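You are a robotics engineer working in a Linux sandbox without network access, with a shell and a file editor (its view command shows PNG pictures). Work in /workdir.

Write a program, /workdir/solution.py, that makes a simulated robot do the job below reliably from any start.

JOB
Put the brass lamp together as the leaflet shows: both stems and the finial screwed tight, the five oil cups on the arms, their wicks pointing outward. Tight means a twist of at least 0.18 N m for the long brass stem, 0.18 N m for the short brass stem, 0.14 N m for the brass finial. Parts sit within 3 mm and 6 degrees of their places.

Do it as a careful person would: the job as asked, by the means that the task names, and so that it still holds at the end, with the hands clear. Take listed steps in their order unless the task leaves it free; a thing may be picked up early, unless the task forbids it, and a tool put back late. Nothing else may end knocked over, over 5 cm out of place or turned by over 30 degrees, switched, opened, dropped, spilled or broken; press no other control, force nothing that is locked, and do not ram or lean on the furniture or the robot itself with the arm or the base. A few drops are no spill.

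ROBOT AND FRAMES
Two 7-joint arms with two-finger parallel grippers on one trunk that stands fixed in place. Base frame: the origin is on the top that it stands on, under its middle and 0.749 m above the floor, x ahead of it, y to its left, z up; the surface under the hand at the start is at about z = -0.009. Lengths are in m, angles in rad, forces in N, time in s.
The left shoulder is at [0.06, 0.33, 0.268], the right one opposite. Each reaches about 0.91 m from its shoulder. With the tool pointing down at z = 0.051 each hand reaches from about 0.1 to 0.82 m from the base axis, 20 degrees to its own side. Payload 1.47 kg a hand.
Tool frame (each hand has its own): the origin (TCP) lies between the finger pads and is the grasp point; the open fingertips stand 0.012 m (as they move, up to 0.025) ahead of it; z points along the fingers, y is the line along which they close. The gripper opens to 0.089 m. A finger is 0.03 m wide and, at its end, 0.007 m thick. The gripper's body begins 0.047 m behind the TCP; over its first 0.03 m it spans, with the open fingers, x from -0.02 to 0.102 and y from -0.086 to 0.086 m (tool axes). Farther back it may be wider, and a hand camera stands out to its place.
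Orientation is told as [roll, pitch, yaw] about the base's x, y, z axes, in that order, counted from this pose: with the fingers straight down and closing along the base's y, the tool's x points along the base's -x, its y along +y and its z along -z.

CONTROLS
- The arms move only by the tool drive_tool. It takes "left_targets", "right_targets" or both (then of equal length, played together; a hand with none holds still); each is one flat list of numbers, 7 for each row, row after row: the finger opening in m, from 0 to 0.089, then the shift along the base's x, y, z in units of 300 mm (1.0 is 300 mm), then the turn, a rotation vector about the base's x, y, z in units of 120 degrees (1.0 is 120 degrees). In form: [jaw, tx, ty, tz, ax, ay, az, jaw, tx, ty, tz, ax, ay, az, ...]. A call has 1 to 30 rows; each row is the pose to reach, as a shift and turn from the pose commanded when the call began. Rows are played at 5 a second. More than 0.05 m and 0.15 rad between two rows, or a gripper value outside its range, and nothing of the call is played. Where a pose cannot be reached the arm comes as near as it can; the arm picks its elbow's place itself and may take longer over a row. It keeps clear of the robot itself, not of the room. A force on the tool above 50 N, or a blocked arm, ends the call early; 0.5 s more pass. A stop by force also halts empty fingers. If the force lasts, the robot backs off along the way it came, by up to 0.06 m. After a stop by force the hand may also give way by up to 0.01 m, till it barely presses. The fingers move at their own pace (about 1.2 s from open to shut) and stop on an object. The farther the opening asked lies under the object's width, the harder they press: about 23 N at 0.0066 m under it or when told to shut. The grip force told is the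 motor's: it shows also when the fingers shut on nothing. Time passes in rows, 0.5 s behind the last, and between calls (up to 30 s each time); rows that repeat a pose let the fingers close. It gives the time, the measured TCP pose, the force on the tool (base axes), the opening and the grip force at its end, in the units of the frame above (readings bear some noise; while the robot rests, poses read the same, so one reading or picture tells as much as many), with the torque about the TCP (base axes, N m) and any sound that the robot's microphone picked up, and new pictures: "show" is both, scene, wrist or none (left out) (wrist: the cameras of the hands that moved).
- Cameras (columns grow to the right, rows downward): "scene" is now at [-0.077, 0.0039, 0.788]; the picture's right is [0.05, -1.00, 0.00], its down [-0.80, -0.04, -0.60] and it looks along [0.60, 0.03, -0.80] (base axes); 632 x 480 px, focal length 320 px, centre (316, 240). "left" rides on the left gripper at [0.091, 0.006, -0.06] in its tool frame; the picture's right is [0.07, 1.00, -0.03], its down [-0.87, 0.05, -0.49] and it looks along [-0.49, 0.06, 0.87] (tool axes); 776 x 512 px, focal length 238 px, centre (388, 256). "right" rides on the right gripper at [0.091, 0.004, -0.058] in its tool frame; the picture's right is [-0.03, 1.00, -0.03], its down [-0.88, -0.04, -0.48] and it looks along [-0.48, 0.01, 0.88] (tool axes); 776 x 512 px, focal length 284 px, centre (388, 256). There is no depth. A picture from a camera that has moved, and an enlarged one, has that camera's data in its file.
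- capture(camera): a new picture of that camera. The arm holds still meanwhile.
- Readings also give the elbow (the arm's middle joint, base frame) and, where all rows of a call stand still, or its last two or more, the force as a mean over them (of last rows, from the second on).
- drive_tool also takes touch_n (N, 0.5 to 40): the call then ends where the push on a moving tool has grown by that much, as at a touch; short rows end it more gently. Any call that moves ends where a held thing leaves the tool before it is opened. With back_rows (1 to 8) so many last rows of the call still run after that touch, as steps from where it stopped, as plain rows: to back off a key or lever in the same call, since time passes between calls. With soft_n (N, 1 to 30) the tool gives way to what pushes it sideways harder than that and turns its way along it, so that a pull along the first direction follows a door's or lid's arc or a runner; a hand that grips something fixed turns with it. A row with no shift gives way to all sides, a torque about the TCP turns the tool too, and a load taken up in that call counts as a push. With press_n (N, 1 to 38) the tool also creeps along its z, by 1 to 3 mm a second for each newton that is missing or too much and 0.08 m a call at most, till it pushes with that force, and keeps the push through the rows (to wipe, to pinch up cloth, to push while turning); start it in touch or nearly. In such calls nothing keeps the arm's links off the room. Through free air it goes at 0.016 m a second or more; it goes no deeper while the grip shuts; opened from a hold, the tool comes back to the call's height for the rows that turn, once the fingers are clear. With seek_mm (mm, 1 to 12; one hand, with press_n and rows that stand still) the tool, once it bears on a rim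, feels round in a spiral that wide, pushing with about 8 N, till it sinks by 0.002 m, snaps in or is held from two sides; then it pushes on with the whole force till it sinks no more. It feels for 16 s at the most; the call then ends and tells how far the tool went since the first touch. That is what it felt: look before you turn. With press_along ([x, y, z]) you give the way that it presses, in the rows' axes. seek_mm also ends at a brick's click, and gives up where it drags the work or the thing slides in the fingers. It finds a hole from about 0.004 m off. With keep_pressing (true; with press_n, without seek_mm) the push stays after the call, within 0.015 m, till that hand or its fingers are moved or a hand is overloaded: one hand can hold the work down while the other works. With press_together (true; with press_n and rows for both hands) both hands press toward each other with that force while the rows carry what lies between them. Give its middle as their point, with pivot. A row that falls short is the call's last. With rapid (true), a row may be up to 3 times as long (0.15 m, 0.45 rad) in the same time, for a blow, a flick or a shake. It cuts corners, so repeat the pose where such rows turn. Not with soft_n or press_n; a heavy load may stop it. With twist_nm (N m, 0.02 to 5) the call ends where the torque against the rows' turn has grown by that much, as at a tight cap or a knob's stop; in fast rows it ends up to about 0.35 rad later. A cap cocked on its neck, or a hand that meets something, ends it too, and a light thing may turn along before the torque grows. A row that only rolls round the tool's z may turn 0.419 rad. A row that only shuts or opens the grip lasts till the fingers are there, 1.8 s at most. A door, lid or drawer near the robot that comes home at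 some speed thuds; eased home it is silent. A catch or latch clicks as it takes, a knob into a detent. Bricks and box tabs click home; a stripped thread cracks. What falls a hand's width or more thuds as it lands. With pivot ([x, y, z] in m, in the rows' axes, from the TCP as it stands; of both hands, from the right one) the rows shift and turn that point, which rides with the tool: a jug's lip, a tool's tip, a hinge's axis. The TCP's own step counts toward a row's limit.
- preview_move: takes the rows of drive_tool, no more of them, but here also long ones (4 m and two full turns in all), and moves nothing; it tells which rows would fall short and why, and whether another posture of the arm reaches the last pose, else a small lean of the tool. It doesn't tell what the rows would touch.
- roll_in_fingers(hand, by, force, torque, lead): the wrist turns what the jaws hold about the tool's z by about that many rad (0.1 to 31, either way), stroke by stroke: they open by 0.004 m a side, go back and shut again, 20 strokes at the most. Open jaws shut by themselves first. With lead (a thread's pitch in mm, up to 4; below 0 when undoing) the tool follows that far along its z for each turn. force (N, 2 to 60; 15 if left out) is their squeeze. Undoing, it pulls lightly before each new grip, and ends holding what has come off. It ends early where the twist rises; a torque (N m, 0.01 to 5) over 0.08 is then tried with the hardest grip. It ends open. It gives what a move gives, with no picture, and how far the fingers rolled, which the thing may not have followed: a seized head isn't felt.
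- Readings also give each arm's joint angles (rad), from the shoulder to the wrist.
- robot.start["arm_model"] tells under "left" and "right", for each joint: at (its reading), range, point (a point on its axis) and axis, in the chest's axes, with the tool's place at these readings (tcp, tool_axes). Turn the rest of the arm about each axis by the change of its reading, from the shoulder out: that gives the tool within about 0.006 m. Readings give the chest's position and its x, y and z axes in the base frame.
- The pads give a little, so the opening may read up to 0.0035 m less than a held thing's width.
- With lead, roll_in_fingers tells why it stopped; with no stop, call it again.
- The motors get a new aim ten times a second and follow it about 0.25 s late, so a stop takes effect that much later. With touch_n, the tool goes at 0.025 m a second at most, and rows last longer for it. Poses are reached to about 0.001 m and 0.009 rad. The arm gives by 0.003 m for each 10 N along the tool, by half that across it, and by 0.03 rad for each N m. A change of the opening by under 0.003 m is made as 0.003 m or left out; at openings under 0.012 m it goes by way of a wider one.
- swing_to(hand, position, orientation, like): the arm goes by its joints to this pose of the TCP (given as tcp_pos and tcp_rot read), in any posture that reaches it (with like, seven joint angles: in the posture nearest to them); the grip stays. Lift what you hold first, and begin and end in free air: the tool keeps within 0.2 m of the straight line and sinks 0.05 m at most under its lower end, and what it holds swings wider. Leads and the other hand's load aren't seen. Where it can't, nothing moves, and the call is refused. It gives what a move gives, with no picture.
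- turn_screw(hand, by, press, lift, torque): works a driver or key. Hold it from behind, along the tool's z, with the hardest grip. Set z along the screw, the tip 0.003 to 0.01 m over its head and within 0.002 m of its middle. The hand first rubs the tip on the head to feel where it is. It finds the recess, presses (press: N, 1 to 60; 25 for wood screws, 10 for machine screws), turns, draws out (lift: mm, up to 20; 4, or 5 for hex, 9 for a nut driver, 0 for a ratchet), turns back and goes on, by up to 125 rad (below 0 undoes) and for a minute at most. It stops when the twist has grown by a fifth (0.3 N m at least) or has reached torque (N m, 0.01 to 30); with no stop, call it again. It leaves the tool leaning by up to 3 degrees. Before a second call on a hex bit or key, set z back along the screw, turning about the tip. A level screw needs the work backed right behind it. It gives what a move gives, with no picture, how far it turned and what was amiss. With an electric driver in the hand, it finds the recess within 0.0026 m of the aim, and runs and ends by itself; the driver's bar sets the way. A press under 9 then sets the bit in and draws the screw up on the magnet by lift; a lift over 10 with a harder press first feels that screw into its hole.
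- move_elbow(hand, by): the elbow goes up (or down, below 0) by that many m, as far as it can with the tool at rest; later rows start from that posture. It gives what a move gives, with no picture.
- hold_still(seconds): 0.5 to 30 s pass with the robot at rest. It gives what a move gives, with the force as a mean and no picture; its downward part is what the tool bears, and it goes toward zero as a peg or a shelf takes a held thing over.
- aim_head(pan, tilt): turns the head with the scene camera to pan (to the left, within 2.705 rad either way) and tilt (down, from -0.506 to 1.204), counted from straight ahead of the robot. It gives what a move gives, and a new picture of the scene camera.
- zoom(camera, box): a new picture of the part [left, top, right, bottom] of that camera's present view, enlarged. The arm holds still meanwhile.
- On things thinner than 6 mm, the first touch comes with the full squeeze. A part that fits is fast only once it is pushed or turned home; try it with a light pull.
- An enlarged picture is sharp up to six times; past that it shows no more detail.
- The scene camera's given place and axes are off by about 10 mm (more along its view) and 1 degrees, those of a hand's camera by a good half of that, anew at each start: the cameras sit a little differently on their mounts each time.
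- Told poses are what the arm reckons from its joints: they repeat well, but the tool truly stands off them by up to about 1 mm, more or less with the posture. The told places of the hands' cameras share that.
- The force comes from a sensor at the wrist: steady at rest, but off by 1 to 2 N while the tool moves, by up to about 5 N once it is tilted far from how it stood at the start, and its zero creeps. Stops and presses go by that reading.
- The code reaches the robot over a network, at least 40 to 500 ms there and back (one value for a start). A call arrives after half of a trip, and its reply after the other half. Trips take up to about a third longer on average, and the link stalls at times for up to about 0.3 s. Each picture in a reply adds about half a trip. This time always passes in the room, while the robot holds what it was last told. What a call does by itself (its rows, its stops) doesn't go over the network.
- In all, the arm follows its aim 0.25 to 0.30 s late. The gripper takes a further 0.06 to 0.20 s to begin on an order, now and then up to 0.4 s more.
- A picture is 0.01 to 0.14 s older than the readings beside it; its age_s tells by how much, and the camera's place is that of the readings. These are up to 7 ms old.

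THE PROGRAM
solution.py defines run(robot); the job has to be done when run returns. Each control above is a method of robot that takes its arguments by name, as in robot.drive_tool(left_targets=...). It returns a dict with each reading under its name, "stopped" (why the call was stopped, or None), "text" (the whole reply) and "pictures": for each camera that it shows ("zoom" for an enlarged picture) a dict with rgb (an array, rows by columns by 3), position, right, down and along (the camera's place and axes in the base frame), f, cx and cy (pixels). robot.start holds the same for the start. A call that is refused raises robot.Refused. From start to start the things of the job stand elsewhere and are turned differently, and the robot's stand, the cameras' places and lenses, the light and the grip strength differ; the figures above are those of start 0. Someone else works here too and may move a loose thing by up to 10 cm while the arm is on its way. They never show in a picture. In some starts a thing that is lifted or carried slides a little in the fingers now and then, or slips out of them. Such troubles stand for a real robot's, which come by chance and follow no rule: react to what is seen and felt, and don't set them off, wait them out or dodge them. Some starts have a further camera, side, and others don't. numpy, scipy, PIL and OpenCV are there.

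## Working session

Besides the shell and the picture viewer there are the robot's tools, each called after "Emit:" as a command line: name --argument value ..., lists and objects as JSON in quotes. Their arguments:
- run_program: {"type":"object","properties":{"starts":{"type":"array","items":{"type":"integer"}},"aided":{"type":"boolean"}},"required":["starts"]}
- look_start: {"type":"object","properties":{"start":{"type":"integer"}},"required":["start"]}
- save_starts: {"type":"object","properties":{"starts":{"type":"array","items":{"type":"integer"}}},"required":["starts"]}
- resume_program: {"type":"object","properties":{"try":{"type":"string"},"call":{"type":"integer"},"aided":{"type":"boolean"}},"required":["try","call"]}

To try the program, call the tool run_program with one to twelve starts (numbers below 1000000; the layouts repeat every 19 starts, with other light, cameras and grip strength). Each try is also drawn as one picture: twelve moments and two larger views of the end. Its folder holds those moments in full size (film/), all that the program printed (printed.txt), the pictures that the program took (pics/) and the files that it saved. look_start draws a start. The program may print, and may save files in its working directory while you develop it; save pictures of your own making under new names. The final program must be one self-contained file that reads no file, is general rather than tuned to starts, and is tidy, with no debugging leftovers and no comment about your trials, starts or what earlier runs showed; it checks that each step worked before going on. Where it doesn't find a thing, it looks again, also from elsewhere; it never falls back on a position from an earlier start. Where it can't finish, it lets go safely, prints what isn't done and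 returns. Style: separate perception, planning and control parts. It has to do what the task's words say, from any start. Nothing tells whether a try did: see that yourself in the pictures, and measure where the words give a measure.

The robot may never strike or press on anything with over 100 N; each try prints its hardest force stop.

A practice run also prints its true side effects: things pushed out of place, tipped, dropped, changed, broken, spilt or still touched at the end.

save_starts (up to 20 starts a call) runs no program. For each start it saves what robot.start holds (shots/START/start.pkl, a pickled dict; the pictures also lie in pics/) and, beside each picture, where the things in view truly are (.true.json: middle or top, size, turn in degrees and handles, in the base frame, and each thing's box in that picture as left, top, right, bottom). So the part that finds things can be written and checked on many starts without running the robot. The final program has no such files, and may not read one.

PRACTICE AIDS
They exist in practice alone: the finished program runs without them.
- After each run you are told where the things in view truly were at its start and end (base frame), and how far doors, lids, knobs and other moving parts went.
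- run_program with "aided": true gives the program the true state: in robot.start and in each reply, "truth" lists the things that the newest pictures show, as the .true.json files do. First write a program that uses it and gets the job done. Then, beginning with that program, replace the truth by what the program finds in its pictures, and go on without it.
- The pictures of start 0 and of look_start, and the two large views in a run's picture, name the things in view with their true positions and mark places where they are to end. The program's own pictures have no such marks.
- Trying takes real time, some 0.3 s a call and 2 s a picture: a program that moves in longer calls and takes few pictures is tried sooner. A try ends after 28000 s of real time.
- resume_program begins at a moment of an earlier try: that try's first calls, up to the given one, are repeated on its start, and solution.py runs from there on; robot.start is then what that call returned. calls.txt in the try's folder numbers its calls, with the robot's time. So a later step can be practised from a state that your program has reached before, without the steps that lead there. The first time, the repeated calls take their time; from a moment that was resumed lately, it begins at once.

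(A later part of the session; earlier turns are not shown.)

```bash
cd /workdir && cat src/42_grasp.py src/30_world.py
```

```text
APPROACH, LIFT, HOVER, CLEARANCE = 45 * MM, 38 * MM, 20 * MM, 1 * MM
FELT = 1.7 * MM  # A hand that comes down stops at a touch, so it may aim this much too low.


def effort(world, arm, poses):
    """How awkward it is for an arm to go through the poses; infinite if it can't."""
    first = arm.posture(poses[0])
    postures = first is not None and postures_along(arm, first, poses)
    if not postures or (room := link_room(world, arm, postures)) < 12 * MM:
        return np.inf
    return max(map(arm.strain, postures)) + max(1 - room / (50 * MM), 0)


def tightness(world, points, poses, ignore=()):
    """0 if the points of a hand have room at all the poses, more if little, infinite if none."""
    placed = np.array([pose.out(points) for pose in poses])
    if world.room(placed + FELT * UP, ignore=ignore) < CLEARANCE:
        return np.inf
    return max(2.4 - world.room(placed + 4 * MM * UP, ignore=ignore) / (2.5 * MM), 0) ** 2


@dataclass(eq=False)
class Hold:
    """A place where the pads can take a part, in millimetres and degrees. The tool has one of the
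    yaws and leans against the part's axis, the fingertips pass the place by one of the depths, and
    they open wider than it by one of the spares. The first of each is the best."""

    place: tuple
    width: float
    leans: tuple
    depths: tuple = (9, 6, 3.5, 1.5)
    yaws: tuple = tuple(range(0, 360, 10))
    spares: tuple = (14, 9, 5)
    cost: float = 0.0


def both_ways(most):
    return tuple(sorted(range(-most, most + 1, 10), key=abs))


def along_axis(width, costs):
    """Holds from the side, at heights along a part's axis that are the dearer the farther from its weight."""
    leans = (-70, -60, -80, -50, -90, 70, 60, 80, 50, 90, -83, 97)
    return [Hold((0, 0, height), width, leans, cost=cost) for height, cost in costs.items()]


HOLDS = {
    "dish": [Hold((0, 0, 11), 28.2, both_ways(30), (5, 2))],
    "long stem": [*along_axis(31, {27: 0, 44: 1.5, 18: 2.5, 8: 4}), Hold((0, 0, 40), 31.2, both_ways(40), (14, 8))],
    "collar": [Hold((0, 0, 7), 41.4, both_ways(20), (5.3, 3.5, 1.5, -1)), *along_axis(41.4, {7: 2})],
    "short stem": [*along_axis(28.2, {18: 0, 8: 2}), *along_axis(26, {42: 3}),
                   Hold((0, 0, 44), 26, both_ways(40), (14, 8))],
    "wheel": [Hold(revolve(-11, 12, np.radians(yaw)), 46.5, both_ways(20), (9, 6, 3.5), (yaw, yaw + 180), (28, 18))
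              for yaw in range(0, 360, 72)],
    "finial": [*along_axis(26.8, {17: 0, 8: 3}), *along_axis(23.2, {40: 4}),
               Hold((0, 0, 12), 26.8, both_ways(30), (8, 4, -2))],
    "cup": [Hold((0, 0, 25.4), 31.8, both_ways(90), yaws=(0, 180)),
            Hold((0, 0, 25.4), 31.8, both_ways(90), yaws=(36, 144, 216, 324), cost=0.6),
            Hold((0, 0, 33), 31.8, (-80, 80, -90, 90), yaws=(0, 180, 36, 144, 216, 324), cost=5),
            Hold((5.3, 0, 26.5), 44, both_ways(90), yaws=(90, 270), cost=3)],
}
# Holds that serve only to lay a part down elsewhere.
MAKESHIFTS = {
    "long stem": along_axis(28.2, {58: 5, 70: 6}),
    "short stem": along_axis(26, {54: 5}),
    "cup": [Hold((0, 0, 25.4), 31.8, both_ways(180)[19:], yaws=(0, 180, 36, 144, 216, 324)),
            Hold((0, 0, 4), 5.8, both_ways(180)[:26:-1], (5, 3), cost=2)],
}


@dataclass(eq=False)
class Grasp:
    """A way to take a part: the tool's pose in the part's frame, and the gaps shut and open.
    Grasps of one kind differ only by a turn about the part's axis."""

    part: Body
    pose: Pose
    width: float
    opening: float
    cost: float
    kind: tuple

    @property
    def tool(self):
        return self.part.pose @ self.pose


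def grasps(part, holds):
    """All the ways to take a part by these holds from more or less above."""
    for hold in holds:
        width = hold.width * MM * part.scale
        for yaw, (rank, lean) in itertools.product(hold.yaws, enumerate(hold.leans)):
            R = tool_axes(np.radians(yaw), np.radians(lean))
            slant = angle_between(part.pose.R @ R[:, 2], -UP)
            cost = hold.cost + 0.2 * rank + (slant / 0.7) ** 2 + 3 * abs(part.pose.R[2] @ R[:, 1])
            for depth, spare in itertools.product(hold.depths, hold.spares) if slant < 1.35 else ():
                pose = Pose(R, np.multiply(hold.place, MM * part.scale))
                yield Grasp(part, pose.backed(fingertip_reach(width) - depth * MM), width, width + spare * MM,
                            cost + 0.6 * hold.depths.index(depth) ** 2 + 0.6 * hold.spares.index(spare) ** 2,
                            (hold, lean, depth))


def pick_cost(world, hand, grasp):
    tool, part = grasp.tool, grasp.part
    wide, shut = hand_points(grasp.opening, 3 * MM), hand_points(grasp.width, 3 * MM)
    way_in = [tool.backed(share * APPROACH) for share in (1, 0.6, 0.3, 0.15, 0)]
    if tightness(world, finger_shape(round(grasp.opening, 3)).skin(8 * MM), [tool], [part]) == np.inf:
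        return np.inf
    cost = tightness(world, shut, [tool, tool.shifted(LIFT * UP)], [part])
    if cost < np.inf and min(part.distance(pose.out(wide)).min() for pose in way_in) > 1.2 * MM:
        cost = max(cost, tightness(world, wide, way_in, [part]))
        if cost < np.inf:
            return cost + effort(world, hand.arm, [way_in[0], tool, tool.shifted(LIFT * UP)])
    return np.inf


def resting_pose(world, seat, R):
    """Where a part with these axes comes to rest in a seat. Only a cup has to point one way."""
    pose = world.lamp.part(seat).pose.shifted(THREAD * bool(seat.twist) * UP)
    return pose if seat.name == "cup" else Pose(turn_onto(R[:, 2], UP) @ R, pose.p)


def entry_height(world, seat):
    """How far above its resting pose a part meets the stud or the socket."""
    return seat.entry * world.scale - THREAD * bool(seat.twist)


def load_hidden(world, hand, load, tool):
    """The share of a load that the lamp hides from the camera of the hand that holds it."""
    return hidden_share(tool.out(load.skin(6 * MM)), tool.out(hand.camera.p), world.lamp.parts())


def plan_placing(world, hand, load, opening, ignore=(), near=None):
    """The best seat for a load: the cost, the seat and the tool's pose there. A pose that was
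    planned before is kept near, if it can be."""
    best, points = (np.inf, None, None), hand_points(opening, 3 * MM)
    for seat in world.lamp.next_seats:
        for yaw in circle(1 if seat.name == "cup" else 24):
            tool = resting_pose(world, seat, turn_z(yaw)) @ load.pose.inverse()
            poses = [tool.shifted((entry_height(world, seat) + HOVER) * UP), tool, tool.backed(APPROACH)]
            cost = 3 * norm(turn_between(near, tool)) if near else 0
            if cost < best[0]:
                cost += effort(world, hand.arm, poses)
            if cost < best[0]:
                wrist_room = world.room(tool.out(WRIST.skin(9 * MM)), ignore=ignore)
                cost += tightness(world, points, poses, ignore) + max(2 - wrist_room / (10 * MM), 0) ** 2
                cost += 5 * load_hidden(world, hand, load, poses[0].shifted(-HOVER * UP))
            if cost < best[0]:
                best = cost, seat, tool
    return best


def ranked_grasps(hands, part, holds, failures):
    """Costs, hands and grasps, the likeliest first. What is like a try that has failed comes later."""
    options = [(grasp.cost + 4 * norm(part.centre - hand.home.p)
                + sum(2 for other, tool in failures if other is hand and norm(turn_between(tool, grasp.tool)) < 0.6),
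                hand, grasp) for grasp in grasps(part, holds) for hand in hands]
    return sorted(options, key=lambda option: option[0])


def plan_transfer(world, hands, part, failures):
    """The best way to bring a part to a free seat: the hand, the grasp, the seat and the tool's
    pose there. None if there is no way."""
    least, best, placings = np.inf, None, {}
    for cost, hand, grasp in ranked_grasps(hands, part, HOLDS[part.name], failures):
        if cost > least - 0.1:
            break
        key = hand, grasp.kind, part.name == "cup" and grasp.pose.R.tobytes()
        if cost + placings.get(key, (0,))[0] < least and (cost := cost + pick_cost(world, hand, grasp)) < least:
            if key not in placings:
                load = part.at(grasp.pose.inverse())
                placings[key] = plan_placing(world, hand, load, grasp.width + 10 * MM, [part])
            if cost + placings[key][0] < least:
                least, best = cost + placings[key][0], (hand, grasp, *placings[key][1:])
    return best


def plan_shifting(world, hands, part, failures):
    """A hand and a grasp to lift a part that lies badly, or else one of its neighbours. None if there is none."""
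    for body in sorted(world.loose, key=lambda body: norm(body.centre - part.centre)):
        if norm(body.centre - part.centre) > body.radius + part.radius + 30 * MM:
            continue
        least, best = np.inf, None
        for cost, hand, grasp in ranked_grasps(hands, body, HOLDS[body.name] + MAKESHIFTS.get(body.name, []), failures):
            if cost < least - 0.1 and (cost := cost + pick_cost(world, hand, grasp)) < least:
                least, best = cost, (hand, grasp)
        if best:
            return best
    return None


RESTING_TILTS = {"dish": (0,), "wheel": (0,), "collar": (0, 180), "cup": (45,), "finial": (0, 97),
                 "long stem": (0, 89), "short stem": (0, 92)}


def laying_poses(world, hand):
    """Poses of the tool, best first, in which its load rests on a free spot of the table or of a
    tray, as nearly as can be the way that it should lie."""
    load, points = hand.load, hand_points(hand.gap + 12 * MM, 3 * MM)
    spots, axes = [], []
    for spot in Map((0.5, 0.25 * hand.side, 0), (0.12, 0.21), 30 * MM).points.reshape(-1, 3):
        spot = spot + world.floor(spot) * UP
        disc = spot + revolve(np.linspace(0, load.radius + 25 * MM, 6)[:, None], 8 * MM, circle(24))
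        if world.room(disc) > 5 * MM:
            spots.append((3 * norm(level(spot - hand.home.p)) - 20 * world.room(disc + 60 * MM * UP), spot))
    for yaw, lean in itertools.product(circle(12), np.radians(np.arange(-70, 71, 5))):
        R = tool_axes(yaw, lean)
        amiss = np.abs(Pose(R @ load.pose.R).tilt - np.radians(RESTING_TILTS[load.name])).min()
        axes.append((8 * amiss + lean ** 2, R))
    for (_, spot), (_, R) in sorted(itertools.product(spots, axes), key=lambda pair: pair[0][0] + pair[1][0])[:3000]:
        part = load.at(Pose(R) @ load.pose)
        tool = Pose(R, spot - level(part.centre) + (MM - part.lowest) * UP)
        poses = [tool.shifted(LIFT * UP), tool, tool.backed(APPROACH)]
        if tightness(world, points, poses) < np.inf and effort(world, hand.arm, poses) < 1:
            yield tool


def watch_poses(world, hand, other_tool, target, rises):
    """Poses, best first, in which a hand shows the target from the side while the other hand works
    on it: at best at right angles to that hand's own view."""
    other_joints = hand.other.arm.posture(other_tool)
    other_joints = hand.other.joints if other_joints is None else other_joints
    other_view = unit(level((other_tool @ hand.other.camera).p - target))
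    blockers = [Body("hand", shape, other_tool) for shape in (jaw_shape(0.032), WRIST)] + world.bodies
    options, foot = [], world.lamp.pose.p + revolve(65 * MM, 5 * MM, circle(8))
    for bearing, rise, distance in itertools.product(circle(24), rises, (0.24, 0.3, 0.36, 0.42)):
        way = revolve(np.cos(rise), np.sin(rise), bearing)
        eye = target + distance * way
        pose = aim(hand, eye, target, bearing)
        if norm(pose.backed(0.2).p - hand.arm.shoulder) > 0.75 or hidden_share(foot, eye, world.leaflet):
            continue
        if (cost := effort(world, hand.arm, [pose])) == np.inf:
            continue
        apart = arms_apart(hand, [hand.arm.posture(pose)], other_joints)
        if apart > 20 * MM and world.room(pose.out(hand_points(hand.WIDEST, 6 * MM))) > 30 * MM:
            marks = target + 8 * MM * way + np.outer((-8 * MM, -4 * MM, 0, 4 * MM), UP)
            cost += 4 * hidden_share(marks, eye, blockers) + 3 * (way @ other_view) ** 2 + rise + 3 * distance
            options.append((cost + max(2 - apart / (40 * MM), 0) + 3 * norm(pose.p - hand.pose.p) ** 0.5, pose))
    return [pose for _, pose in sorted(options, key=lambda option: option[0])]


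def screwing_poses(world, hand, part):
    """Poses, best first, in which a hand can turn an upright part from above, its palm close over it."""
    top = part.skin(3 * MM)[:, 2].max()
    height = max(top - PALM + 4 * MM, part.pose.p[2] + fingertip_reach(0.028) + 3 * MM)
    poses = [Pose(tool_axes(yaw), level(part.centre) + height * UP) for yaw in circle(12)]
    costs = [effort(world, hand.arm, [pose.backed(HOVER), pose]) + min(effort(world, hand.arm, [pose.backed(0.09)]), 2)
             for pose in poses]
    return sorted(zip(costs, poses), key=lambda option: option[0] + 0.2 * norm(turn_between(hand.pose, option[1])))


def plan_drawing_near(world, hands):
    """The shift along the table that brings a far lamp within easy reach, clear of the other things."""
    lamp, rest = world.lamp, World()
    rest.table, rest.fixtures, rest.loose = -np.inf, world.fixtures, world.loose
    rim = lamp.part(SEATS[0]).point(revolve(65 * MM, 5 * MM, circle(60)))

    def cost(shift):
        rooms = [rest.room(rim + share * shift) for share in np.linspace(0, 1, 6)]
        far = min(norm(level(lamp.pose.p + shift - hand.arm.shoulder)) for hand in hands)
        strayed = norm(lamp.pose.p + shift - lamp.first_place)
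        excess = np.maximum([far - 0.64, far - 0.665, strayed - 42 * MM, 25 * MM - rooms[-1], norm(shift)], 0)
        return excess @ (1, 6, 3, 1, 0.1) if min(rooms) > min(5 * MM, rooms[0] - MM) else np.inf

    shifts = [revolve(length * MM, 0, way) for length in (0, 20, 30, 40, 60, 80, 110, 140) for way in circle(16)]
    return min(shifts, key=cost)
@lru_cache(None)
def lamp_shape(seats):
    return Shape(*[(SHAPES[seat.name], seat.pose) for seat in seats])


class Lamp:
    """The lamp as far as it is built: the seats that are filled, and where it stands."""

    def __init__(self, foot):
        self.pose, self.scale, self.seats = Pose(p=foot.pose.p), foot.scale, SEATS[:1]
        self.first_place = foot.pose.p

    def part(self, seat):
        """The part of a seat, in its place."""
        pose = self.pose @ Pose(seat.pose.R, seat.pose.p * self.scale)
        return Body(seat.name, SHAPES[seat.name], pose, self.scale)

    def parts(self, but=()):
        return [self.part(seat) for seat in self.seats if seat not in but]

    @property
    def whole(self):
        return Body("lamp", lamp_shape(tuple(self.seats)), self.pose, self.scale)

    @property
    def next_seats(self):
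        """The free seats of the leaflet's next step."""
        free = [seat for seat in SEATS if seat not in self.seats]
        return [seat for seat in free if seat.name == free[0].name]

    def follow(self, part):
        """Puts the lamp where one of the parts on its axis has been seen."""
        self.pose = Pose(turn_z(heading(part.pose.R[:, 0])), part.pose.p - SEAT_OF[part.name].pose.p * self.scale)

    def bears(self, seat, part, rise=0.0):
        """Whether the part sits in the seat, or up to that rise above it."""
        place = self.part(seat).pose
        off, skew = part.pose.p - place.p, norm(turn_between(place, part.pose))
        straight = skew < np.radians(4) if seat.name == "cup" else part.pose.tilt < np.radians(4) or rise
        return bool(straight) and norm(level(off)) < 4 * MM and -3 * MM < off[2] < 2.2 * MM + rise


class World:
    """What is known of the table: its height, the things on it and the size of the parts."""

    FAR = 60 * MM

    def __init__(self):
        self.table, self.scale = 0.0, 0.97
        self.fixtures, self.loose, self.lamp = [Body("unseen", UNSEEN, Pose())], [], None

    @property
    def parts(self):
        return self.loose + (self.lamp.parts() if self.lamp else [])

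    @property
    def bodies(self):
        return self.fixtures + self.parts

    @property
    def leaflet(self):
        return [body for body in self.fixtures if body.name == "leaflet"]

    @property
    def lacking(self):
        return Counter(seat.name for seat in SEATS) - Counter(body.name for body in self.parts)

    @property
    def wanted(self):
        """The loose parts for the next step: those on the lamp first, then from the lowest up."""
        parts = [part for part in self.loose if part.name == self.lamp.next_seats[0].name]
        return sorted(parts, key=lambda part: (part.centre[2] < self.table + 0.1, part.centre[2]))

    def room(self, points, radii=0.0, ignore=()):
        """The least distance of balls round the points from the table and the things, up to FAR."""
        radii = np.broadcast_to(radii, points.shape[:-1]).ravel()
        points = points.reshape(-1, 3)
        room = min(self.FAR, (points[:, 2] - radii).min() - self.table)
        low, high = points.min(0), points.max(0)
        for body in self.bodies:
            centre, reach = body.centre, body.radius + max(room, 0) + radii.max()
            if body not in ignore and norm(centre.clip(low, high) - centre) < reach:
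                near = norm(points - centre) < reach
                room = (body.distance(points[near]) - radii[near]).min(initial=room)
        return room

    def floor(self, point, radius=0.0):
        """The greatest height of the table and the trays on a circle round a point."""
        lines = level(point) + revolve(radius, self.table + np.arange(25)[:, None] * MM, circle(8))
        solid = [body.distance(lines) < 0.5 * MM for body in self.fixtures if body.name == "tray"]
        return np.max(lines[..., 2], where=np.any(solid, 0), initial=self.table)
```

```bash
cd /workdir && cat src/40_plan.py src/50_control.py; cat tmp/q9.py
```

```text
# ======================================================================================
# Planning
# ======================================================================================


class Arm:
    """The kinematics of one arm."""

    LEAST_ELBOW_BEND = 0.62
    THICKNESS = np.array([42] * 4 + [55] * 2 + [60] * 8 + [70, 60, 50]) * MM

    def __init__(self, start, name):
        model = start["arm_model"][name]
        chest = Pose(np.transpose(start["chest axes"]), start["chest position"])
        self.zero, self.limits = np.array(model["at"]), np.array(model["range"]) + [0.04, -0.04]
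        self.limits[3, 0] = self.LEAST_ELBOW_BEND
        self.points, self.axes = chest.out(model["point"]), unit(model["axis"] @ chest.R.T)
        self.tool = chest @ Pose(np.transpose(model["tool_axes"]), model["tcp"])
        self.crosses = np.array([np.cross(np.eye(3), axis) for axis in self.axes])
        self.shoulder = self.points[0]

    def forward(self, joints):
        """The tool's pose, and a point on each joint's axis and that axis."""
        angles = (joints - self.zero)[:, None, None]
        turns = np.eye(3) + np.sin(angles) * self.crosses + (1 - np.cos(angles)) * self.crosses @ self.crosses
        R, shift, points, axes = np.eye(3), np.zeros(3), np.empty((7, 3)), np.empty((7, 3))
        for i in range(7):
            points[i], axes[i] = R @ self.points[i] + shift, R @ self.axes[i]
            R = R @ turns[i]
            shift = points[i] - R @ self.points[i]
        return Pose(R, shift) @ self.tool, points, axes

    def track(self, pose, joints, ease=0.0):
        """The joint angles that the least motion to the pose ends in, or None if out of reach.
        With ease, the upper arm and the forearm untwist on the way."""
        for _ in range(25):
            tool, points, axes = self.forward(joints)
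            error = np.concatenate([pose.p - tool.p, 0.3 * turn_between(tool, pose)])
            if norm(error) < 0.5 * MM:
                within = (joints > self.limits[:, 0]) & (joints < self.limits[:, 1])
                return joints if within.all() else None
            jacobian = np.vstack([np.cross(axes, tool.p - points).T, 0.3 * axes.T])
            wish = -ease * joints * [0, 0, 1, 0, 0.3, 0, 0]
            step = wish + jacobian.T @ np.linalg.solve(jacobian @ jacobian.T + 1e-4 * np.eye(6),
                                                       error - jacobian @ wish)
            joints = joints + step * min(1, 0.3 / np.abs(step).max())
        return None

    def posture(self, pose):
        """Joint angles with the elbow up that reach the pose, or None."""
        bearing = heading(pose.p - 0.2 * pose.z - self.shoulder)
        yaw = heading(turn_onto(pose.z, -UP) @ pose.R[:, 0])
        joints = np.array([bearing * self.axes[0, 2], 0.4, 0, 1.5, 0, 1.1, 0])
        tool, _, axes = self.forward(joints)
        joints[6] = wrap(yaw - heading(tool.R[:, 0])) * axes[6, 2]
        return self.track(pose, joints, ease=0.2)

    def strain(self, joints):
        """Grows from 0 as joints near their limits."""
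        spare = np.abs(joints[:, None] - self.limits).min(1)
        return float((np.maximum(1 - spare / [0.6, 0.6, 0.6, 0.3, 0.6, 0.5, 1.0], 0) ** 2).sum())

    def spine(self, joints):
        """The middles of balls, with the radii THICKNESS, that cover the links. The upper arm
        begins beside the shoulder, on its inner side."""
        tool, points, axes = self.forward(joints)
        upper, beside = unit(points[2] - points[1]), -75 * MM * np.sign(self.shoulder[1]) * axes[1]
        forearm = (points[4] - points[3]) @ axes[4] * axes[4]
        return np.vstack([points[1] + beside + np.outer((0, 0.04, 0.08, 0.12), upper),
                          points[1] + np.outer((0.15, 0.22), upper), points[3] + np.outer((-0.04, 0.04), axes[3]),
                          points[4] - np.outer(np.linspace(1, 0, 7), forearm),
                          tool.out([(0, 0, -0.25), (0, 0, -0.19)])])


def hand_points(gap, spacing):
    return hand_skin(round(float(gap), 3), spacing)


def moving_points(hand):
    """Points on a hand and its load, in the tool frame."""
    points = hand_points(max(hand.gap, hand.jaw), 6 * MM)
    return np.vstack([points, hand.load.skin(6 * MM)]) if hand.load else points


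def link_room(world, arm, postures):
    """The least distance of the arm's links from the things."""
    return world.room(np.array([arm.spine(joints) for joints in postures]), Arm.THICKNESS)


def arms_apart(hand, postures, other_joints):
    """The least distance of the arm and its hand from the other ones, less a margin."""
    def balls(arm, joints):
        tool = arm.forward(joints)[0]
        return np.vstack([arm.spine(joints), tool.out([(0, 0, -0.1), (0, 0, -0.02), (0.09, 0, -0.08)])])

    radii = np.r_[Arm.THICKNESS, 80 * MM, 60 * MM, 30 * MM]
    own = np.array([balls(hand.arm, joints) for joints in postures])
    apart = norm(own[:, :, None] - balls(hand.other.arm, other_joints)) - radii[:, None] - radii
    return apart.min() - 15 * MM


def arm_room(world, hand, postures):
    return min(arms_apart(hand, postures, hand.other.joints), link_room(world, hand.arm, postures))


def straight(start, goal, stride=45 * MM, sweep=0.14):
    """Poses along a straight line, at most a stride and a sweep apart, the start left out."""
    shift, spin = goal.p - start.p, turn_between(start, goal)
    count = int(max(norm(shift) / stride, norm(spin) / sweep)) + 1
    return [Pose(turn(spin * share) @ start.R, start.p + shift * share)
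            for share in np.arange(1, count + 1) / count]


def postures_along(arm, joints, poses):
    postures = []
    for pose in poses:
        joints = arm.track(pose, joints)
        if joints is None:
            return None
        postures.append(joints)
    return postures


def untwisted(world, hand, joints):
    """The elbow wanders as the tool is driven about. If it has gone far and there is room to swing
    it back, this gives the posture with the elbow up; otherwise the same joints."""
    posture = hand.arm.posture(hand.arm.forward(joints)[0])
    if posture is None or np.abs(posture - joints).max() < 0.25:
        return joints
    postures, points = np.linspace(joints, posture, 7), moving_points(hand)
    room = min(world.room(hand.arm.forward(between)[0].out(points)) for between in postures)
    return posture if room > 15 * MM and arm_room(world, hand, postures[1:]) > 0 else joints


def stages(poses):
    """A route in pieces; before each of them the elbow may swing back."""
    return np.array_split(poses, len(poses) // 14 + 1)


def route_room(world, hand, poses, onward):
    """The least room of the arm's links on a route and beyond it; none if a pose is out of reach."""
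    postures = [hand.joints]
    for stage in [*stages(poses), onward]:
        first = postures[-1] if stage is onward else untwisted(world, hand, postures[-1])
        if (more := postures_along(hand.arm, first, stage)) is None:
            return -np.inf
        postures += more
    return arm_room(world, hand, postures)


def detours(start, goal, home):
    """Ways from start to goal, as the points between which the tool also turns: first the plain ones
    over the top of things, then some by chance, each lot the shortest first."""
    def length(way):
        return norm(np.diff([start, *way, goal], axis=0)).sum()

    ways = []
    for height, pull, by_home in itertools.product((0, 0.1, 0.16, 0.22, 0.28, 0.34, 0.4),
                                                   (0, 0.08), (False, True)):
        ends = [end + pull * unit(level(home - end)) for end in (start, goal)]
        points = [ends[0], level(home) + UP * min(start[2], goal[2]), ends[1]] if by_home else ends
        ways.append(np.maximum(points, [-np.inf, -np.inf, height]))
    yield from sorted({way.tobytes(): way for way in ways}.values(), key=length)
    offsets = CHANCE.uniform((-0.2, -0.2, -0.03), (0.1, 0.2, 0.25), (500, 3, 3)) * CHANCE.random((500, 3, 1))
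    yield from sorted(offsets + [start, (start + goal + home) / 3, goal], key=length)


def keeps_clear(world, points, legs, wanted_room):
    """Whether points of the tool keep the room that is wanted, all along the straight legs."""
    skip = 0
    for pose in (pose for leg in legs for pose in straight(*leg, 3 * MM, 0.02)):
        if (skip := skip - 1) < 0:
            room, wanted = world.room(pose.out(points)), wanted_room(pose.p)
            if room < wanted:
                return False
            skip = (room - wanted / 2) // (5 * MM)
    return True


def plan_route(world, hand, goal, onward=()):
    """Poses that lead the hand and its load to the goal, clear of all that is known, and leave
    the arm able to go on through the onward poses. None if there is no such way."""
    def wanted_room(place):
        return min(20 * MM, *[min(room, 0.7 * room) - 0.5 * MM + 0.2 * max(norm(place - end.p) - 50 * MM, 0)
                              for end, room in ((start, start_room), (goal, goal_room))])

    start, points, last = hand.pose, moving_points(hand), hand.arm.posture(goal)
    start_room, goal_room = (world.room(pose.out(points)) for pose in (start, goal))
    least_arm_room = min(5 * MM, arm_room(world, hand, [hand.joints]) - 5 * MM)
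    if last is None or goal_room < 0 or arm_room(world, hand, [last]) < least_arm_room:
        return None
    axes = [hand.arm.forward(joints)[0] for joints in np.linspace(hand.joints, last, 101)]
    sweep = sum(norm(turn_between(a, b)) for a, b in itertools.pairwise(axes))
    axes[0], axes[-1] = start, goal
    for way in detours(start.p, goal.p, hand.home.p):
        marks = np.r_[0, np.cumsum(norm(np.diff(way, axis=0)) + 1e-9)]
        shares = np.linspace(0, 1, int(max(marks[-1] / (42 * MM), sweep / 0.11)) + 2)
        corners = [Pose(axes[round(100 * share)].R, [np.interp(share * marks[-1], marks, column) for column in way.T])
                   for share in shares]
        legs = [(a, b) for a, b in itertools.pairwise([start, *corners, goal])
                if norm(b.p - a.p) + norm(turn_between(a, b)) > 1e-6]
        if keeps_clear(world, points, legs, wanted_room):
            poses = [pose for leg in legs for pose in straight(*leg)] or [goal]
            if route_room(world, hand, poses, onward) > least_arm_room:
                return poses
    return None


def free_roll(world, hand, way):
    """How far the tool can roll on (way 1) or back (way -1). The elbow swings along as it does."""
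    joints, least = hand.joints, min(5 * MM, arm_room(world, hand, [hand.joints]) - MM)
    for angle in np.arange(0.15, 6, 0.15):
        joints = hand.arm.track(hand.pose @ Pose(turn_z(way * angle)), joints)
        if joints is None or arm_room(world, hand, [joints]) < least:
            break
    return way * max(angle - 0.3, 0)


def tool_axes(yaw, lean=0.0):
    """Fingers down and the camera toward the yaw; with a lean, the fingers swing toward it too."""
    return turn_z(yaw + np.pi) @ turn_y(lean) @ FINGERS_DOWN


def aim(hand, eye, target, yaw):
    """The tool pose that has the camera at the eye, looking at the target."""
    R = tool_axes(yaw, angle_between(hand.camera.z, UP))
    R = turn_onto(R @ hand.camera.z, np.subtract(target, eye)) @ R
    return Pose(R, eye - R @ hand.camera.p)


def survey_poses(hand, lift=0.0):
    """Poses that show the hand's half of the table from above, with the camera turned and leaning
    in many ways so that its mount can be told from the pictures."""
    stations = [((0.60, 0.36, 0.34), (0.46, 0.33), 0.0), ((0.56, 0.43, 0.26), (0.58, 0.33), 1.3),
                ((0.65, 0.23, 0.25), (0.65, 0.20), 0.0), ((0.62, 0.06, 0.27), (0.54, 0.12), -0.9),
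                ((0.48, 0.07, 0.29), (0.48, 0.06), -1.6), ((0.46, 0.27, 0.28), (0.42, 0.33), -1.2)]
    mirror = np.array([1, hand.side, 1])
    return [aim(hand, eye * mirror + lift * UP, (*target, 0) * mirror, yaw * hand.side)
            for eye, target, yaw in stations]
# ======================================================================================
# Control
# ======================================================================================


class Link:
    """The robot and its newest readings."""

    def __init__(self, robot):
        self.robot, self.readings = robot, dict(robot.start)

    def call(self, control, **arguments):
        try:
            reply = getattr(self.robot, control)(**arguments)
        except self.robot.Refused as refusal:
            raise Setback(f"{control} was refused: {refusal}") from refusal
        self.readings.update(reply)
        return reply


class Hand:
    """One arm with its gripper and its camera. The load is a body in the tool frame."""

    WIDEST = 0.088

    def __init__(self, link, name):
        self.link, self.name, self.lens = link, name, Lens()
        self.arm = Arm(link.readings, name)
        self.side = np.sign(self.arm.shoulder[1])
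        self.home = Pose(tool_axes(0), (0.46, 0.36 * self.side, 0.32))
        self.jaw, self.load, self.other = min(self.gap, self.WIDEST), None, None
        picture = link.readings["pictures"].get(name) or link.call("capture", camera=name)["pictures"][name]
        self.wide = View(picture, self.lens, [])
        self.told_camera = self.pose.inverse() @ self.wide.told

    def _reading(self, key):
        return np.array(self.link.readings[f"{self.name}_{key}"], float)

    @property
    def pose(self):
        roll, pitch, yaw = self._reading("tcp_rot")
        return Pose(turn_z(yaw) @ turn_y(pitch) @ turn([roll, 0, 0]) @ FINGERS_DOWN, self._reading("tcp_pos"))

    @property
    def joints(self):
        return self._reading("joint angles")

    @property
    def force(self):
        return self._reading("force")

    @property
    def torque(self):
        return self._reading("wrist_torque")

    @property
    def gap(self):
        return float(self._reading("finger_gap"))

    @property
    def camera(self):
        """The camera's pose in the tool frame."""
        return self.told_camera @ self.lens.mount

    def _drive(self, shifts, spins, **options):
        """Plays rows of shifts and turns. Tells why the robot stopped short, or None."""
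        rows = np.column_stack([[self.jaw] * len(shifts), np.divide(shifts, 0.3), np.degrees(spins) / 120])
        reply = self.link.call("drive_tool", **{f"{self.name}_targets": rows.ravel().tolist()}, **options)
        return reply["stopped"]

    def follow(self, poses, **options):
        """Drives through the poses, one a row. The arm's aim goes in steps of a millimetre and
        half a degree, so nothing finer is asked of it."""
        for first in range(0, len(poses), 30):
            start, rows = self.pose, poses[first:first + 30]
            spins = np.array([turn_between(start, pose) for pose in rows])
            stopped = self._drive([(pose.p - start.p).round(3) for pose in rows],
                                  spins * (norm(spins) > 0.008)[:, None], **options)
            if stopped:
                return stopped
        return None

    def move(self, goal, stride=45 * MM, **options):
        return self.follow(straight(self.pose, goal, stride), **options)

    def roll(self, angle, sink=0.0, rate=0.4, **options):
        """Turns about the tool's axis, by the rate in each row, and goes along that axis."""
        count = int(abs(angle) / rate) + 1
        steps = np.outer(np.arange(1, count + 1) / count, self.pose.z)
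        return self._drive(steps * sink, steps * angle, **options)

    @property
    def wrist(self):
        """The angle of the last joint, counted about the tool's axis."""
        return self.joints[6] * (self.arm.axes[6] @ self.arm.tool.z)

    def open(self, opening):
        self.jaw, self.load = min(opening, self.WIDEST), None
        if abs(self.gap - self.jaw) > 1.5 * MM:
            self.follow([self.pose])

    def grip(self, width):
        """Shuts the fingers with their full force on something of this width. Tells if it is there."""
        self.jaw = max(width - 16 * MM, 0)
        self.follow([self.pose])
        return self.holds and abs(self.gap - width) < 7 * MM

    @property
    def holds(self):
        return self.gap > self.jaw + 3 * MM

    def travel(self, world, goal, onward=()):
        """Goes to the goal through free air. False, and no move, if there is no way."""
        route = plan_route(world, self, goal, onward)
        if route is None:
            return False
        for stage in stages(route):
            posture = untwisted(world, self, self.joints)
            if norm(posture - self.joints):
                with contextlib.suppress(Setback):
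                    self.link.call("swing_to", hand=self.name, position=self.pose.p.tolist(),
                                   orientation=self._reading("tcp_rot").tolist(), like=posture.tolist())
            stopped = self.follow(stage)
            if stopped or norm(self.pose.p - stage[-1].p) > 10 * MM:
                raise Setback(f"the {self.name} hand did not get there: {stopped}")
        return True

    def faces(self, target):
        """Whether the target is near enough and within the camera's picture."""
        camera = self.pose @ self.camera
        return norm(target - camera.p) < 0.5 and self.wide.holds(self.wide.pixels(target, camera), 10)

    def look(self, target=None, radius=None):
        """A new view: the whole picture, or the ball of that radius round the target, enlarged."""
        if target is None:
            picture = self.link.call("capture", camera=self.name)["pictures"][self.name]
        else:
            ball = target + radius * unit(list(itertools.product((-1, 0, 1), repeat=3)))
            pixels = self.wide.pixels(ball, self.pose @ self.camera)
            box = np.r_[pixels.min(0).clip(0, self.wide.size - 41), pixels.max(0).clip(40, self.wide.size - 1)]
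            picture = self.link.call("zoom", camera=self.name, box=box.round().tolist())["pictures"]["zoom"]
        blockers = [Body("hand", jaw_shape(round(hand.gap, 3)), hand.pose) for hand in (self, self.other)]
        return View(picture, self.lens, [*blockers, Body("hand", WRIST, self.other.pose)])
from dev import *
import os; os.remove('tmp/v.png')
L=read_log('023_start9'); e=L[461]; w=log_world(e); H=log_hands(e)
p=w.wanted[0]; s=[s for s in w.lamp.next_seats if w.lamp.bears(s,p)][0]; w.loose.remove(p); w.lamp.seats.append(s)
c=w.wanted[0]; print(c.pose.p,c.pose.z,c.pose.R[:,0],w.lamp.part(w.lamp.next_seats[0]).pose.R[:,0]); why(w,H,c)
ims=[plan_view(w,c.centre,.08)]+[log_view(L[n]).rgb for n in L if 528<n<540][:2]
sheet(ims,3,(500,400))
```

```bash
cd /workdir && cat src/10_shapes.py
```

```text
# ======================================================================================
# Shapes
# ======================================================================================
# A solid tells the signed distance of points from it, points on its skin, which points it hides
# from an eye, and its outline as seen from there: rows of a point, the direction across the edge
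# (outward on a silhouette) and a sign: 1 on a silhouette of brass, 0 on any other edge.


def segment_distance(points, a, b):
    along = np.clip((points - a) @ (b - a) / ((b - a) @ (b - a)), 0, 1)
    return norm(points - a - along[..., None] * (b - a))


def spaced(a, b, spacing):
    """Evenly spread points between a and b."""
    count = max(1, round(norm(b - a) / spacing))
    return a + np.outer((np.arange(count) + 0.5) / count, b - a)


def outline_rows(points, across, sign):
    rows = np.empty((len(points), 7))
    rows[:, :3], rows[:, 3:6], rows[:, 6] = points, across, sign
    return rows


def revolve(r, z, angles):
    return np.stack(np.broadcast_arrays(r * np.cos(angles), r * np.sin(angles), z), -1)


class Lathe:
    """A turned brass solid; its profile of (radius, height) runs counter-clockwise."""

    CELL, MARGIN, CREASE = 0.2 * MM, 15 * MM, np.radians(29)
    brass = True

    def __init__(self, *profile):
        self.profile = np.array(profile, float) * MM
        steps = unit(np.diff(self.profile, axis=0))
        self.normals = np.stack([steps[:, 1], -steps[:, 0]], 1)
        low, high = self.profile[:, 1].min(), self.profile[:, 1].max()
        self.centre = np.array([0, 0, (low + high) / 2])
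        self.radius = norm(self.profile - self.centre[1:]).max()
        self.corner = np.array([0, low - self.MARGIN])

    @cached_property
    def _field(self):
        cells = (self.profile - self.corner) / self.CELL
        size = (cells.max(0) + self.MARGIN / self.CELL).astype(int)
        inside = np.zeros(size[::-1], np.uint8)
        cv2.fillPoly(inside, [np.round(cells * 16).astype(np.int32)], 1, shift=4)
        outer = cv2.distanceTransform(1 - inside, cv2.DIST_L2, cv2.DIST_MASK_PRECISE)
        inner = cv2.distanceTransform(inside, cv2.DIST_L2, cv2.DIST_MASK_PRECISE)
        return (outer - inner + inside) * self.CELL

    def distance(self, points):
        r = np.hypot(points[..., 0], points[..., 1]) / self.CELL + 0.5
        z = (points[..., 2] - self.corner[1]) / self.CELL + 0.5
        row, column = z.clip(0, self._field.shape[0] - 1), r.clip(0, self._field.shape[1] - 1)
        beyond = np.hypot(z - row, r - column) * self.CELL
        return self._field[row.astype(int), column.astype(int)] + beyond

    def skin(self, spacing):
        rings = [self.profile] + [spaced(a, b, spacing) for a, b in itertools.pairwise(self.profile)
                                  if norm(b - a) > spacing]
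        return np.vstack([revolve(r, z, circle(int(2 * np.pi * r / spacing) + 1))
                          for r, z in np.vstack(rings)])

    def hides(self, points, eye, _margin):
        (r0, z0), (dr, dz) = self.profile[:-1].T, np.diff(self.profile, axis=0).T
        rays = eye - points
        rise = np.where(np.abs(rays[:, 2:]) < 1e-6, 1e-6, rays[:, 2:])
        t0, dt = (z0 - points[:, 2:]) / rise, dz / rise
        x0, y0 = points[:, :1] + t0 * rays[:, :1], points[:, 1:2] + t0 * rays[:, 1:2]
        dx, dy = dt * rays[:, :1], dt * rays[:, 1:2]
        a, b, c = dx * dx + dy * dy - dr * dr, x0 * dx + y0 * dy - r0 * dr, x0 * x0 + y0 * y0 - r0 * r0
        square = b * b - a * c
        share = (np.multiply.outer((-1, 1), np.sqrt(np.abs(square))) - b) / (a + 1e-20)
        ahead = (t0 + share * dt) * norm(rays)[:, None] > 0.5 * MM
        return ((square > 0) & (share >= 0) & (share <= 1) & ahead).any((0, 2))

    def outline(self, eye, spacing):
        reach, bearing = np.hypot(eye[0], eye[1]) + 1e-9, heading(eye)
        rows = []
        for (a, b), (nr, nz) in zip(itertools.pairwise(self.profile), self.normals):
            offset = nr * a[0] - nz * (eye[2] - a[1])
            if nr > 0 and abs(offset) < nr * reach:
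                r, z = spaced(a, b, spacing).T
                for side in (-1, 1):
                    angle = bearing + side * np.arccos(offset / (nr * reach))
                    rows.append(outline_rows(revolve(r, z, angle), revolve(nr, nz, angle), 1))
        counts = (2 * np.pi * self.profile[1:-1, 0] / spacing).astype(int) + 1
        ring = np.repeat(np.arange(len(counts)), counts)
        angles = np.concatenate([circle(count) for count in counts])
        points = revolve(*self.profile[ring + 1].T, angles)
        before, after = (revolve(*self.normals[ring + i].T, angles) for i in (0, 1))
        facing = [((eye - points) * normal).sum(1) > 0 for normal in (before, after)]
        convex = (np.cross(after, before) * revolve(1, 0, angles + np.pi / 2)).sum(1) > 0
        silhouette = (facing[0] != facing[1]) & convex
        crease = facing[0] & facing[1] & ((before * after).sum(1) < np.cos(self.CREASE))
        across = unit(np.cross(revolve(1, 0, angles + np.pi / 2), eye - points))
        across *= np.sign((across * (before + after)).sum(1) + 1e-12)[:, None]
        rows.append(outline_rows(points, across, silhouette)[silhouette | crease])
        return np.vstack(rows)


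class Rod:
    """A round rod along a line with bends."""

    def __init__(self, thickness, *line, brass=True):
        self.half, self.line, self.brass = thickness * MM / 2, np.array(line, float) * MM, brass
        self.centre = (self.line.min(0) + self.line.max(0)) / 2
        self.radius = norm(self.line - self.centre).max() + self.half

    def distance(self, points):
        pieces = [segment_distance(points, a, b) for a, b in itertools.pairwise(self.line)]
        return np.min(pieces, 0) - self.half

    def skin(self, spacing):
        points = []
        for a, b in itertools.pairwise(self.line):
            ring = revolve(self.half, 0, circle(int(2 * np.pi * self.half / spacing) + 3))
            middle = np.vstack([a, spaced(a, b, spacing), b])
            points.append((middle[:, None] + ring @ turn_onto(UP, b - a).T).reshape(-1, 3))
        return np.vstack(points)

    def hides(self, points, eye, margin):
        rays, hidden = unit(eye - points), np.zeros(len(points), bool)
        for a, b in itertools.pairwise(self.line):
            aside = b - a - (rays @ (b - a))[:, None] * rays
            share = (((points - a) * aside).sum(1) / ((aside ** 2).sum(1) + 1e-12)).clip(0, 1)
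            ahead = ((a + np.outer(share, b - a) - points) * rays).sum(1).clip(0)
            hidden |= segment_distance(points + ahead[:, None] * rays, a, b) < self.half + margin
        return hidden

    def outline(self, eye, spacing):
        rows = []
        for a, b in itertools.pairwise(self.line):
            middle, side = spaced(a, b, spacing), unit(np.cross(b - a, eye - a))
            rows += [outline_rows(middle + self.half * way, way, self.brass) for way in (side, -side)]
        return np.vstack(rows)


class Block:
    """A box, given by its spans along x, y and z."""

    brass = False

    def __init__(self, x, y, z):
        self.spans = np.sort(np.array([x, y, z], float)) * MM
        self.centre, self.half = self.spans.mean(1), np.ptp(self.spans, axis=1) / 2
        self.radius = norm(self.half)

    def distance(self, points):
        over = np.abs(points - self.centre) - self.half
        return norm(np.maximum(over, 0)) + np.minimum(over.max(-1), 0)

    def skin(self, spacing):
        ticks = [np.linspace(a, b, int((b - a) / spacing) + 2) for a, b in self.spans]
        points = np.stack(np.meshgrid(*ticks), -1).reshape(-1, 3)
        return points[self.distance(points) > -1e-9]

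    def hides(self, points, eye, margin):
        walls = self.centre + np.multiply.outer((-1, 1), self.half + margin)
        crossings = (walls[:, None] - points) / (eye - points + 1e-12)
        return crossings.min(0).max(1).clip(0) < crossings.max(0).min(1).clip(max=1)

    def outline(self, eye, spacing):
        rows, axes = [np.empty((0, 7))], np.eye(3)
        for i, s, t in itertools.product(range(3), (-1, 1), (-1, 1)):
            first, second = s * axes[i - 1], t * axes[i - 2]
            middle = self.centre + (first + second) * self.half
            if (first @ (eye - middle) > 0) != (second @ (eye - middle) > 0):
                points = spaced(middle - axes[i] * self.half, middle + axes[i] * self.half, spacing)
                across = unit(np.cross(axes[i], eye - middle))
                rows.append(outline_rows(points, across * np.sign(across @ (first + second)), 0))
        return np.vstack(rows)


class Shape:
    """Solids, each at its place. A piece is a solid or a shape, alone or paired with a pose."""

    def __init__(self, *pieces):
        self.solids = []
        for piece in pieces:
            piece, pose = piece if isinstance(piece, tuple) else (piece, Pose())
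            inner = piece.solids if isinstance(piece, Shape) else [(piece, Pose())]
            self.solids += [(solid, pose @ place) for solid, place in inner]
        self.round = all(isinstance(solid, Lathe) for solid, _ in self.solids)
        self.brass = self.solids[0][0].brass

    def distance(self, points):
        return np.min([solid.distance(pose.into(points)) for solid, pose in self.solids], 0)

    @lru_cache(None)
    def skin(self, spacing, brass=None):
        """Points on the solids: on all, or only on those that are, or are not, of brass."""
        return np.vstack([np.empty((0, 3))] + [pose.out(solid.skin(spacing)) for solid, pose in self.solids
                                               if brass in (None, solid.brass)])

    @cached_property
    def centre(self):
        points = self.skin(10 * MM)
        return (points.min(0) + points.max(0)) / 2

    @cached_property
    def radius(self):
        return norm(self.skin(10 * MM) - self.centre).max()

    def hides(self, points, eye, margin):
        """Which of the points have this shape, grown by the margin, between them and the eye."""
        return np.any([solid.hides(pose.into(points), pose.into(eye), margin)
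                       for solid, pose in self.solids], 0)

    def outline(self, eye, spacing):
        rows = []
        for solid, pose in self.solids:
            own = solid.outline(pose.into(eye), spacing)
            rows.append(outline_rows(pose.out(own[:, :3]), own[:, 3:6] @ pose.R.T, own[:, 6]))
        rows = np.vstack(rows)
        return rows[~self.hides(rows[:, :3] + 0.02 * MM * rows[:, 3:6], eye, -0.25 * MM)]


ARM_PLACES = [Pose(turn_z(angle), revolve(62.9 * MM, 0, angle)) for angle in circle(5)]
SOCKET = Lathe((0, 0), (7.4, 0), (7.4, 17.8), (4.6, 17.8), (3.3, 16.4), (3.3, 5), (0, 5))
ARM = Rod(5.9, (-51, 0, 9.2), (-43, 0, 12.7), (-35, 0, 11.5), (-21, 0, 4.9), (-7, 0, 7.9))
NUT = (0, 14), (4.2, 14), (4.2, 1), (5.3, 0)
SHAPES = {
    "foot": Shape(Lathe((0, 0), (65, 0), (65, 4.6), (59, 7), (57.4, 12.2), (40, 18.1), (23.9, 26.7),
                        (16.3, 34.6), (18, 38.1), (14.3, 42.5), (3.6, 42.5), (3.6, 73.7), (2.7, 75), (0, 75))),
    "dish": Shape(Lathe((4.3, 0), (41.4, 0), (56.8, 11.6), (56.8, 13.2), (52, 11), (39.4, 2.3),
                        (14.1, 2.3), (14.1, 20), (4.3, 20), (4.3, 0))),
    "long stem": Shape(Lathe(*NUT, (15.1, 0), (15.1, 20.3), (10.3, 24.4), (15.6, 37.2), (15.6, 42.6),
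                             (9.4, 55), (14.1, 57.9), (14.1, 63.3), (3.6, 63.3), (3.6, 88.2), (2.7, 89.5),
                             (0, 89.5))),
    "collar": Shape(Lathe((4.3, 0), (16.3, 0), (21.2, 3.4), (21.2, 10.5), (16.2, 14), (4.3, 14), (4.3, 0))),
    "short stem": Shape(Lathe(*NUT, (14.1, 0), (14.1, 20.1), (8.7, 25.4), (11.3, 31.9), (8.9, 38.7),
                              (13, 41.8), (13, 46.9), (3.6, 46.9), (3.6, 75.9), (2.7, 77.2), (0, 77.2))),
    "wheel": Shape(Lathe((4.3, 0), (13.1, 0), (13.1, 17.9), (4.3, 17.9), (4.3, 0)),
                   *[(Shape(ARM, SOCKET), place) for place in ARM_PLACES]),
    "finial": Shape(Lathe(*NUT, (13.4, 0), (13.4, 19.9), (5.9, 24.2), (10.6, 31.5), (11.6, 35.2),
                          (9.7, 39.4), (0.7, 57), (0, 57))),
    "cup": Shape(Lathe((0, 0), (1.8, 0), (2.9, 1.3), (2.9, 10.9), (13, 15.3), (16.7, 20.8), (16.7, 30),
                       (15.3, 30), (15.3, 22.5), (12.1, 16.9), (0, 16.9)),
                 Rod(3.9, (15.2, -5.4, 27.5), (25.5, 0, 27.5), (15.2, 5.4, 27.5)),
                 Rod(3.5, (-2.9, 0, 19.3), (8.5, 0, 22.5), (14.9, 0, 31.8), (27, 0, 32.8), brass=False)),
}
PEG = 10.9 * MM
TRAY_HULL = Shape(Block((-120, 120), (-140, 140), (4, 15)))
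TRAY = Shape(Block((-114, 114), (-134, 134), (0, 4)),
             *[Block((side * 114, side * 122), (-142, 142), (0, 15)) for side in (-1, 1)],
             *[Block((-122, 122), (side * 134, side * 142), (0, 15)) for side in (-1, 1)])
RACK = Shape(Block((-107, -44), (-128, 128), (4, 20)))
PEGS = Shape(*[Rod(6, (76, y, 4), (76, y, 12), brass=False) for y in (45, -25, -96)])
LEAFLET = Shape((Block((-2, 0), (-210, 210), (0, 305)), Pose(turn_y(np.radians(-30)))))
LEAFLET_STAND = Shape(LEAFLET, *[Block((-193, -0.58 * z), (-210, 210), (0, z)) for z in (70, 140, 210)])
UNSEEN = Shape(Block((0, 800), (-700, 700), (0, 100)), Block((195, 330), (-280, 350), (0, 265)))


def fingertip_reach(gap):
    """How far the fingertips stand ahead of the TCP: the fingers swing on links."""
    return np.sqrt((55 * MM) ** 2 - (gap / 2 - 8.9 * MM) ** 2) - 30 * MM


@lru_cache(None)
def finger_shape(gap):
    inner, tip = gap / 2 / MM, fingertip_reach(gap) / MM
    return Shape(*[Block((-15, 15), (side * inner, side * (inner + 7)), (tip - 37, tip))
                   for side in (-1, 1)])


@lru_cache(None)
def jaw_shape(gap):
    """The fingers with their links and the palm, in the tool frame."""
    inner, tip = gap / 2 / MM, fingertip_reach(gap) / MM
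    pieces = [finger_shape(gap), Block((-25, 25), (-52, 52), (-80, -46))]
    for side in (-1, 1):
        pieces += [Block((-10, 10), (side * inner, side * (inner + 13)), (tip - 45, tip - 10)),
                   Block((-15, 15), (side * (inner + 1), side * (inner + 18)), (-47, tip - 38)),
                   Rod(17, (0, side * (inner + 11), tip - 48),
                       (0, side * (45 + 0.76 * inner), -41 - 0.54 * inner), (0, side * 42, -80))]
    return Shape(*pieces)


PALM = 46 * MM
WRIST = Shape(Block((-37, 37), (-52, 52), (-160, -80)), Block((-56, -37), (-18, 18), (-121, -80)),
              Block((75, 111), (-16, 22), (-99, -62)), Rod(16, (37, 0, -122), (84, 3, -89)))


@lru_cache(None)
def hand_skin(gap, spacing):
    return np.vstack([finger_shape(gap).skin(spacing), jaw_shape(gap).skin(2 * spacing),
                      WRIST.skin(3 * spacing)])


@dataclass(eq=False)
class Body:
    """A shape at its place and size, with how well the pictures bear that out (0 to 1)."""

    name: str
    shape: Shape
    pose: Pose
    scale: float = 1.0
    support: float = 0.0

    def at(self, pose):
        return Body(self.name, self.shape, pose, self.scale)

    def point(self, local):
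        return self.pose.out(np.asarray(local) * self.scale)

    def local(self, points):
        return self.pose.into(points) / self.scale

    def distance(self, points):
        return self.shape.distance(self.local(points)) * self.scale

    def skin(self, spacing):
        return self.point(self.shape.skin(spacing))

    @property
    def centre(self):
        return self.point(self.shape.centre)

    @property
    def radius(self):
        return self.shape.radius * self.scale

    @property
    def lowest(self):
        return self.skin(3 * MM)[:, 2].min()


@dataclass(eq=False)
class Seat:
    """A part's place in the lamp. The part meets the stud or socket of its host at the height entry
    above that place. One that is screwed on has the twist that makes it tight."""

    name: str
    pose: Pose
    host: str = ""
    entry: float = 0.0
    twist: float = 0.0


SEATS = [Seat("foot", Pose()),
         Seat("dish", Pose(p=42.5 * MM * UP), "foot", 32.5 * MM),
         Seat("long stem", Pose(p=62.5 * MM * UP), "foot", 12.5 * MM, twist=0.18),
         Seat("collar", Pose(p=125.8 * MM * UP), "long stem", 26.2 * MM),
         Seat("short stem", Pose(p=139.8 * MM * UP), "long stem", 12.2 * MM, twist=0.18),
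         Seat("wheel", Pose(p=186.7 * MM * UP), "short stem", 30.3 * MM),
         Seat("finial", Pose(p=204.6 * MM * UP), "short stem", 12.4 * MM, twist=0.14),
         *[Seat("cup", place.shifted(193.6 * MM * UP), "wheel", PEG) for place in ARM_PLACES]]
SEAT_OF = {seat.name: seat for seat in SEATS}
PITCH, THREAD = 1.25 * MM, 2.5 * MM
```

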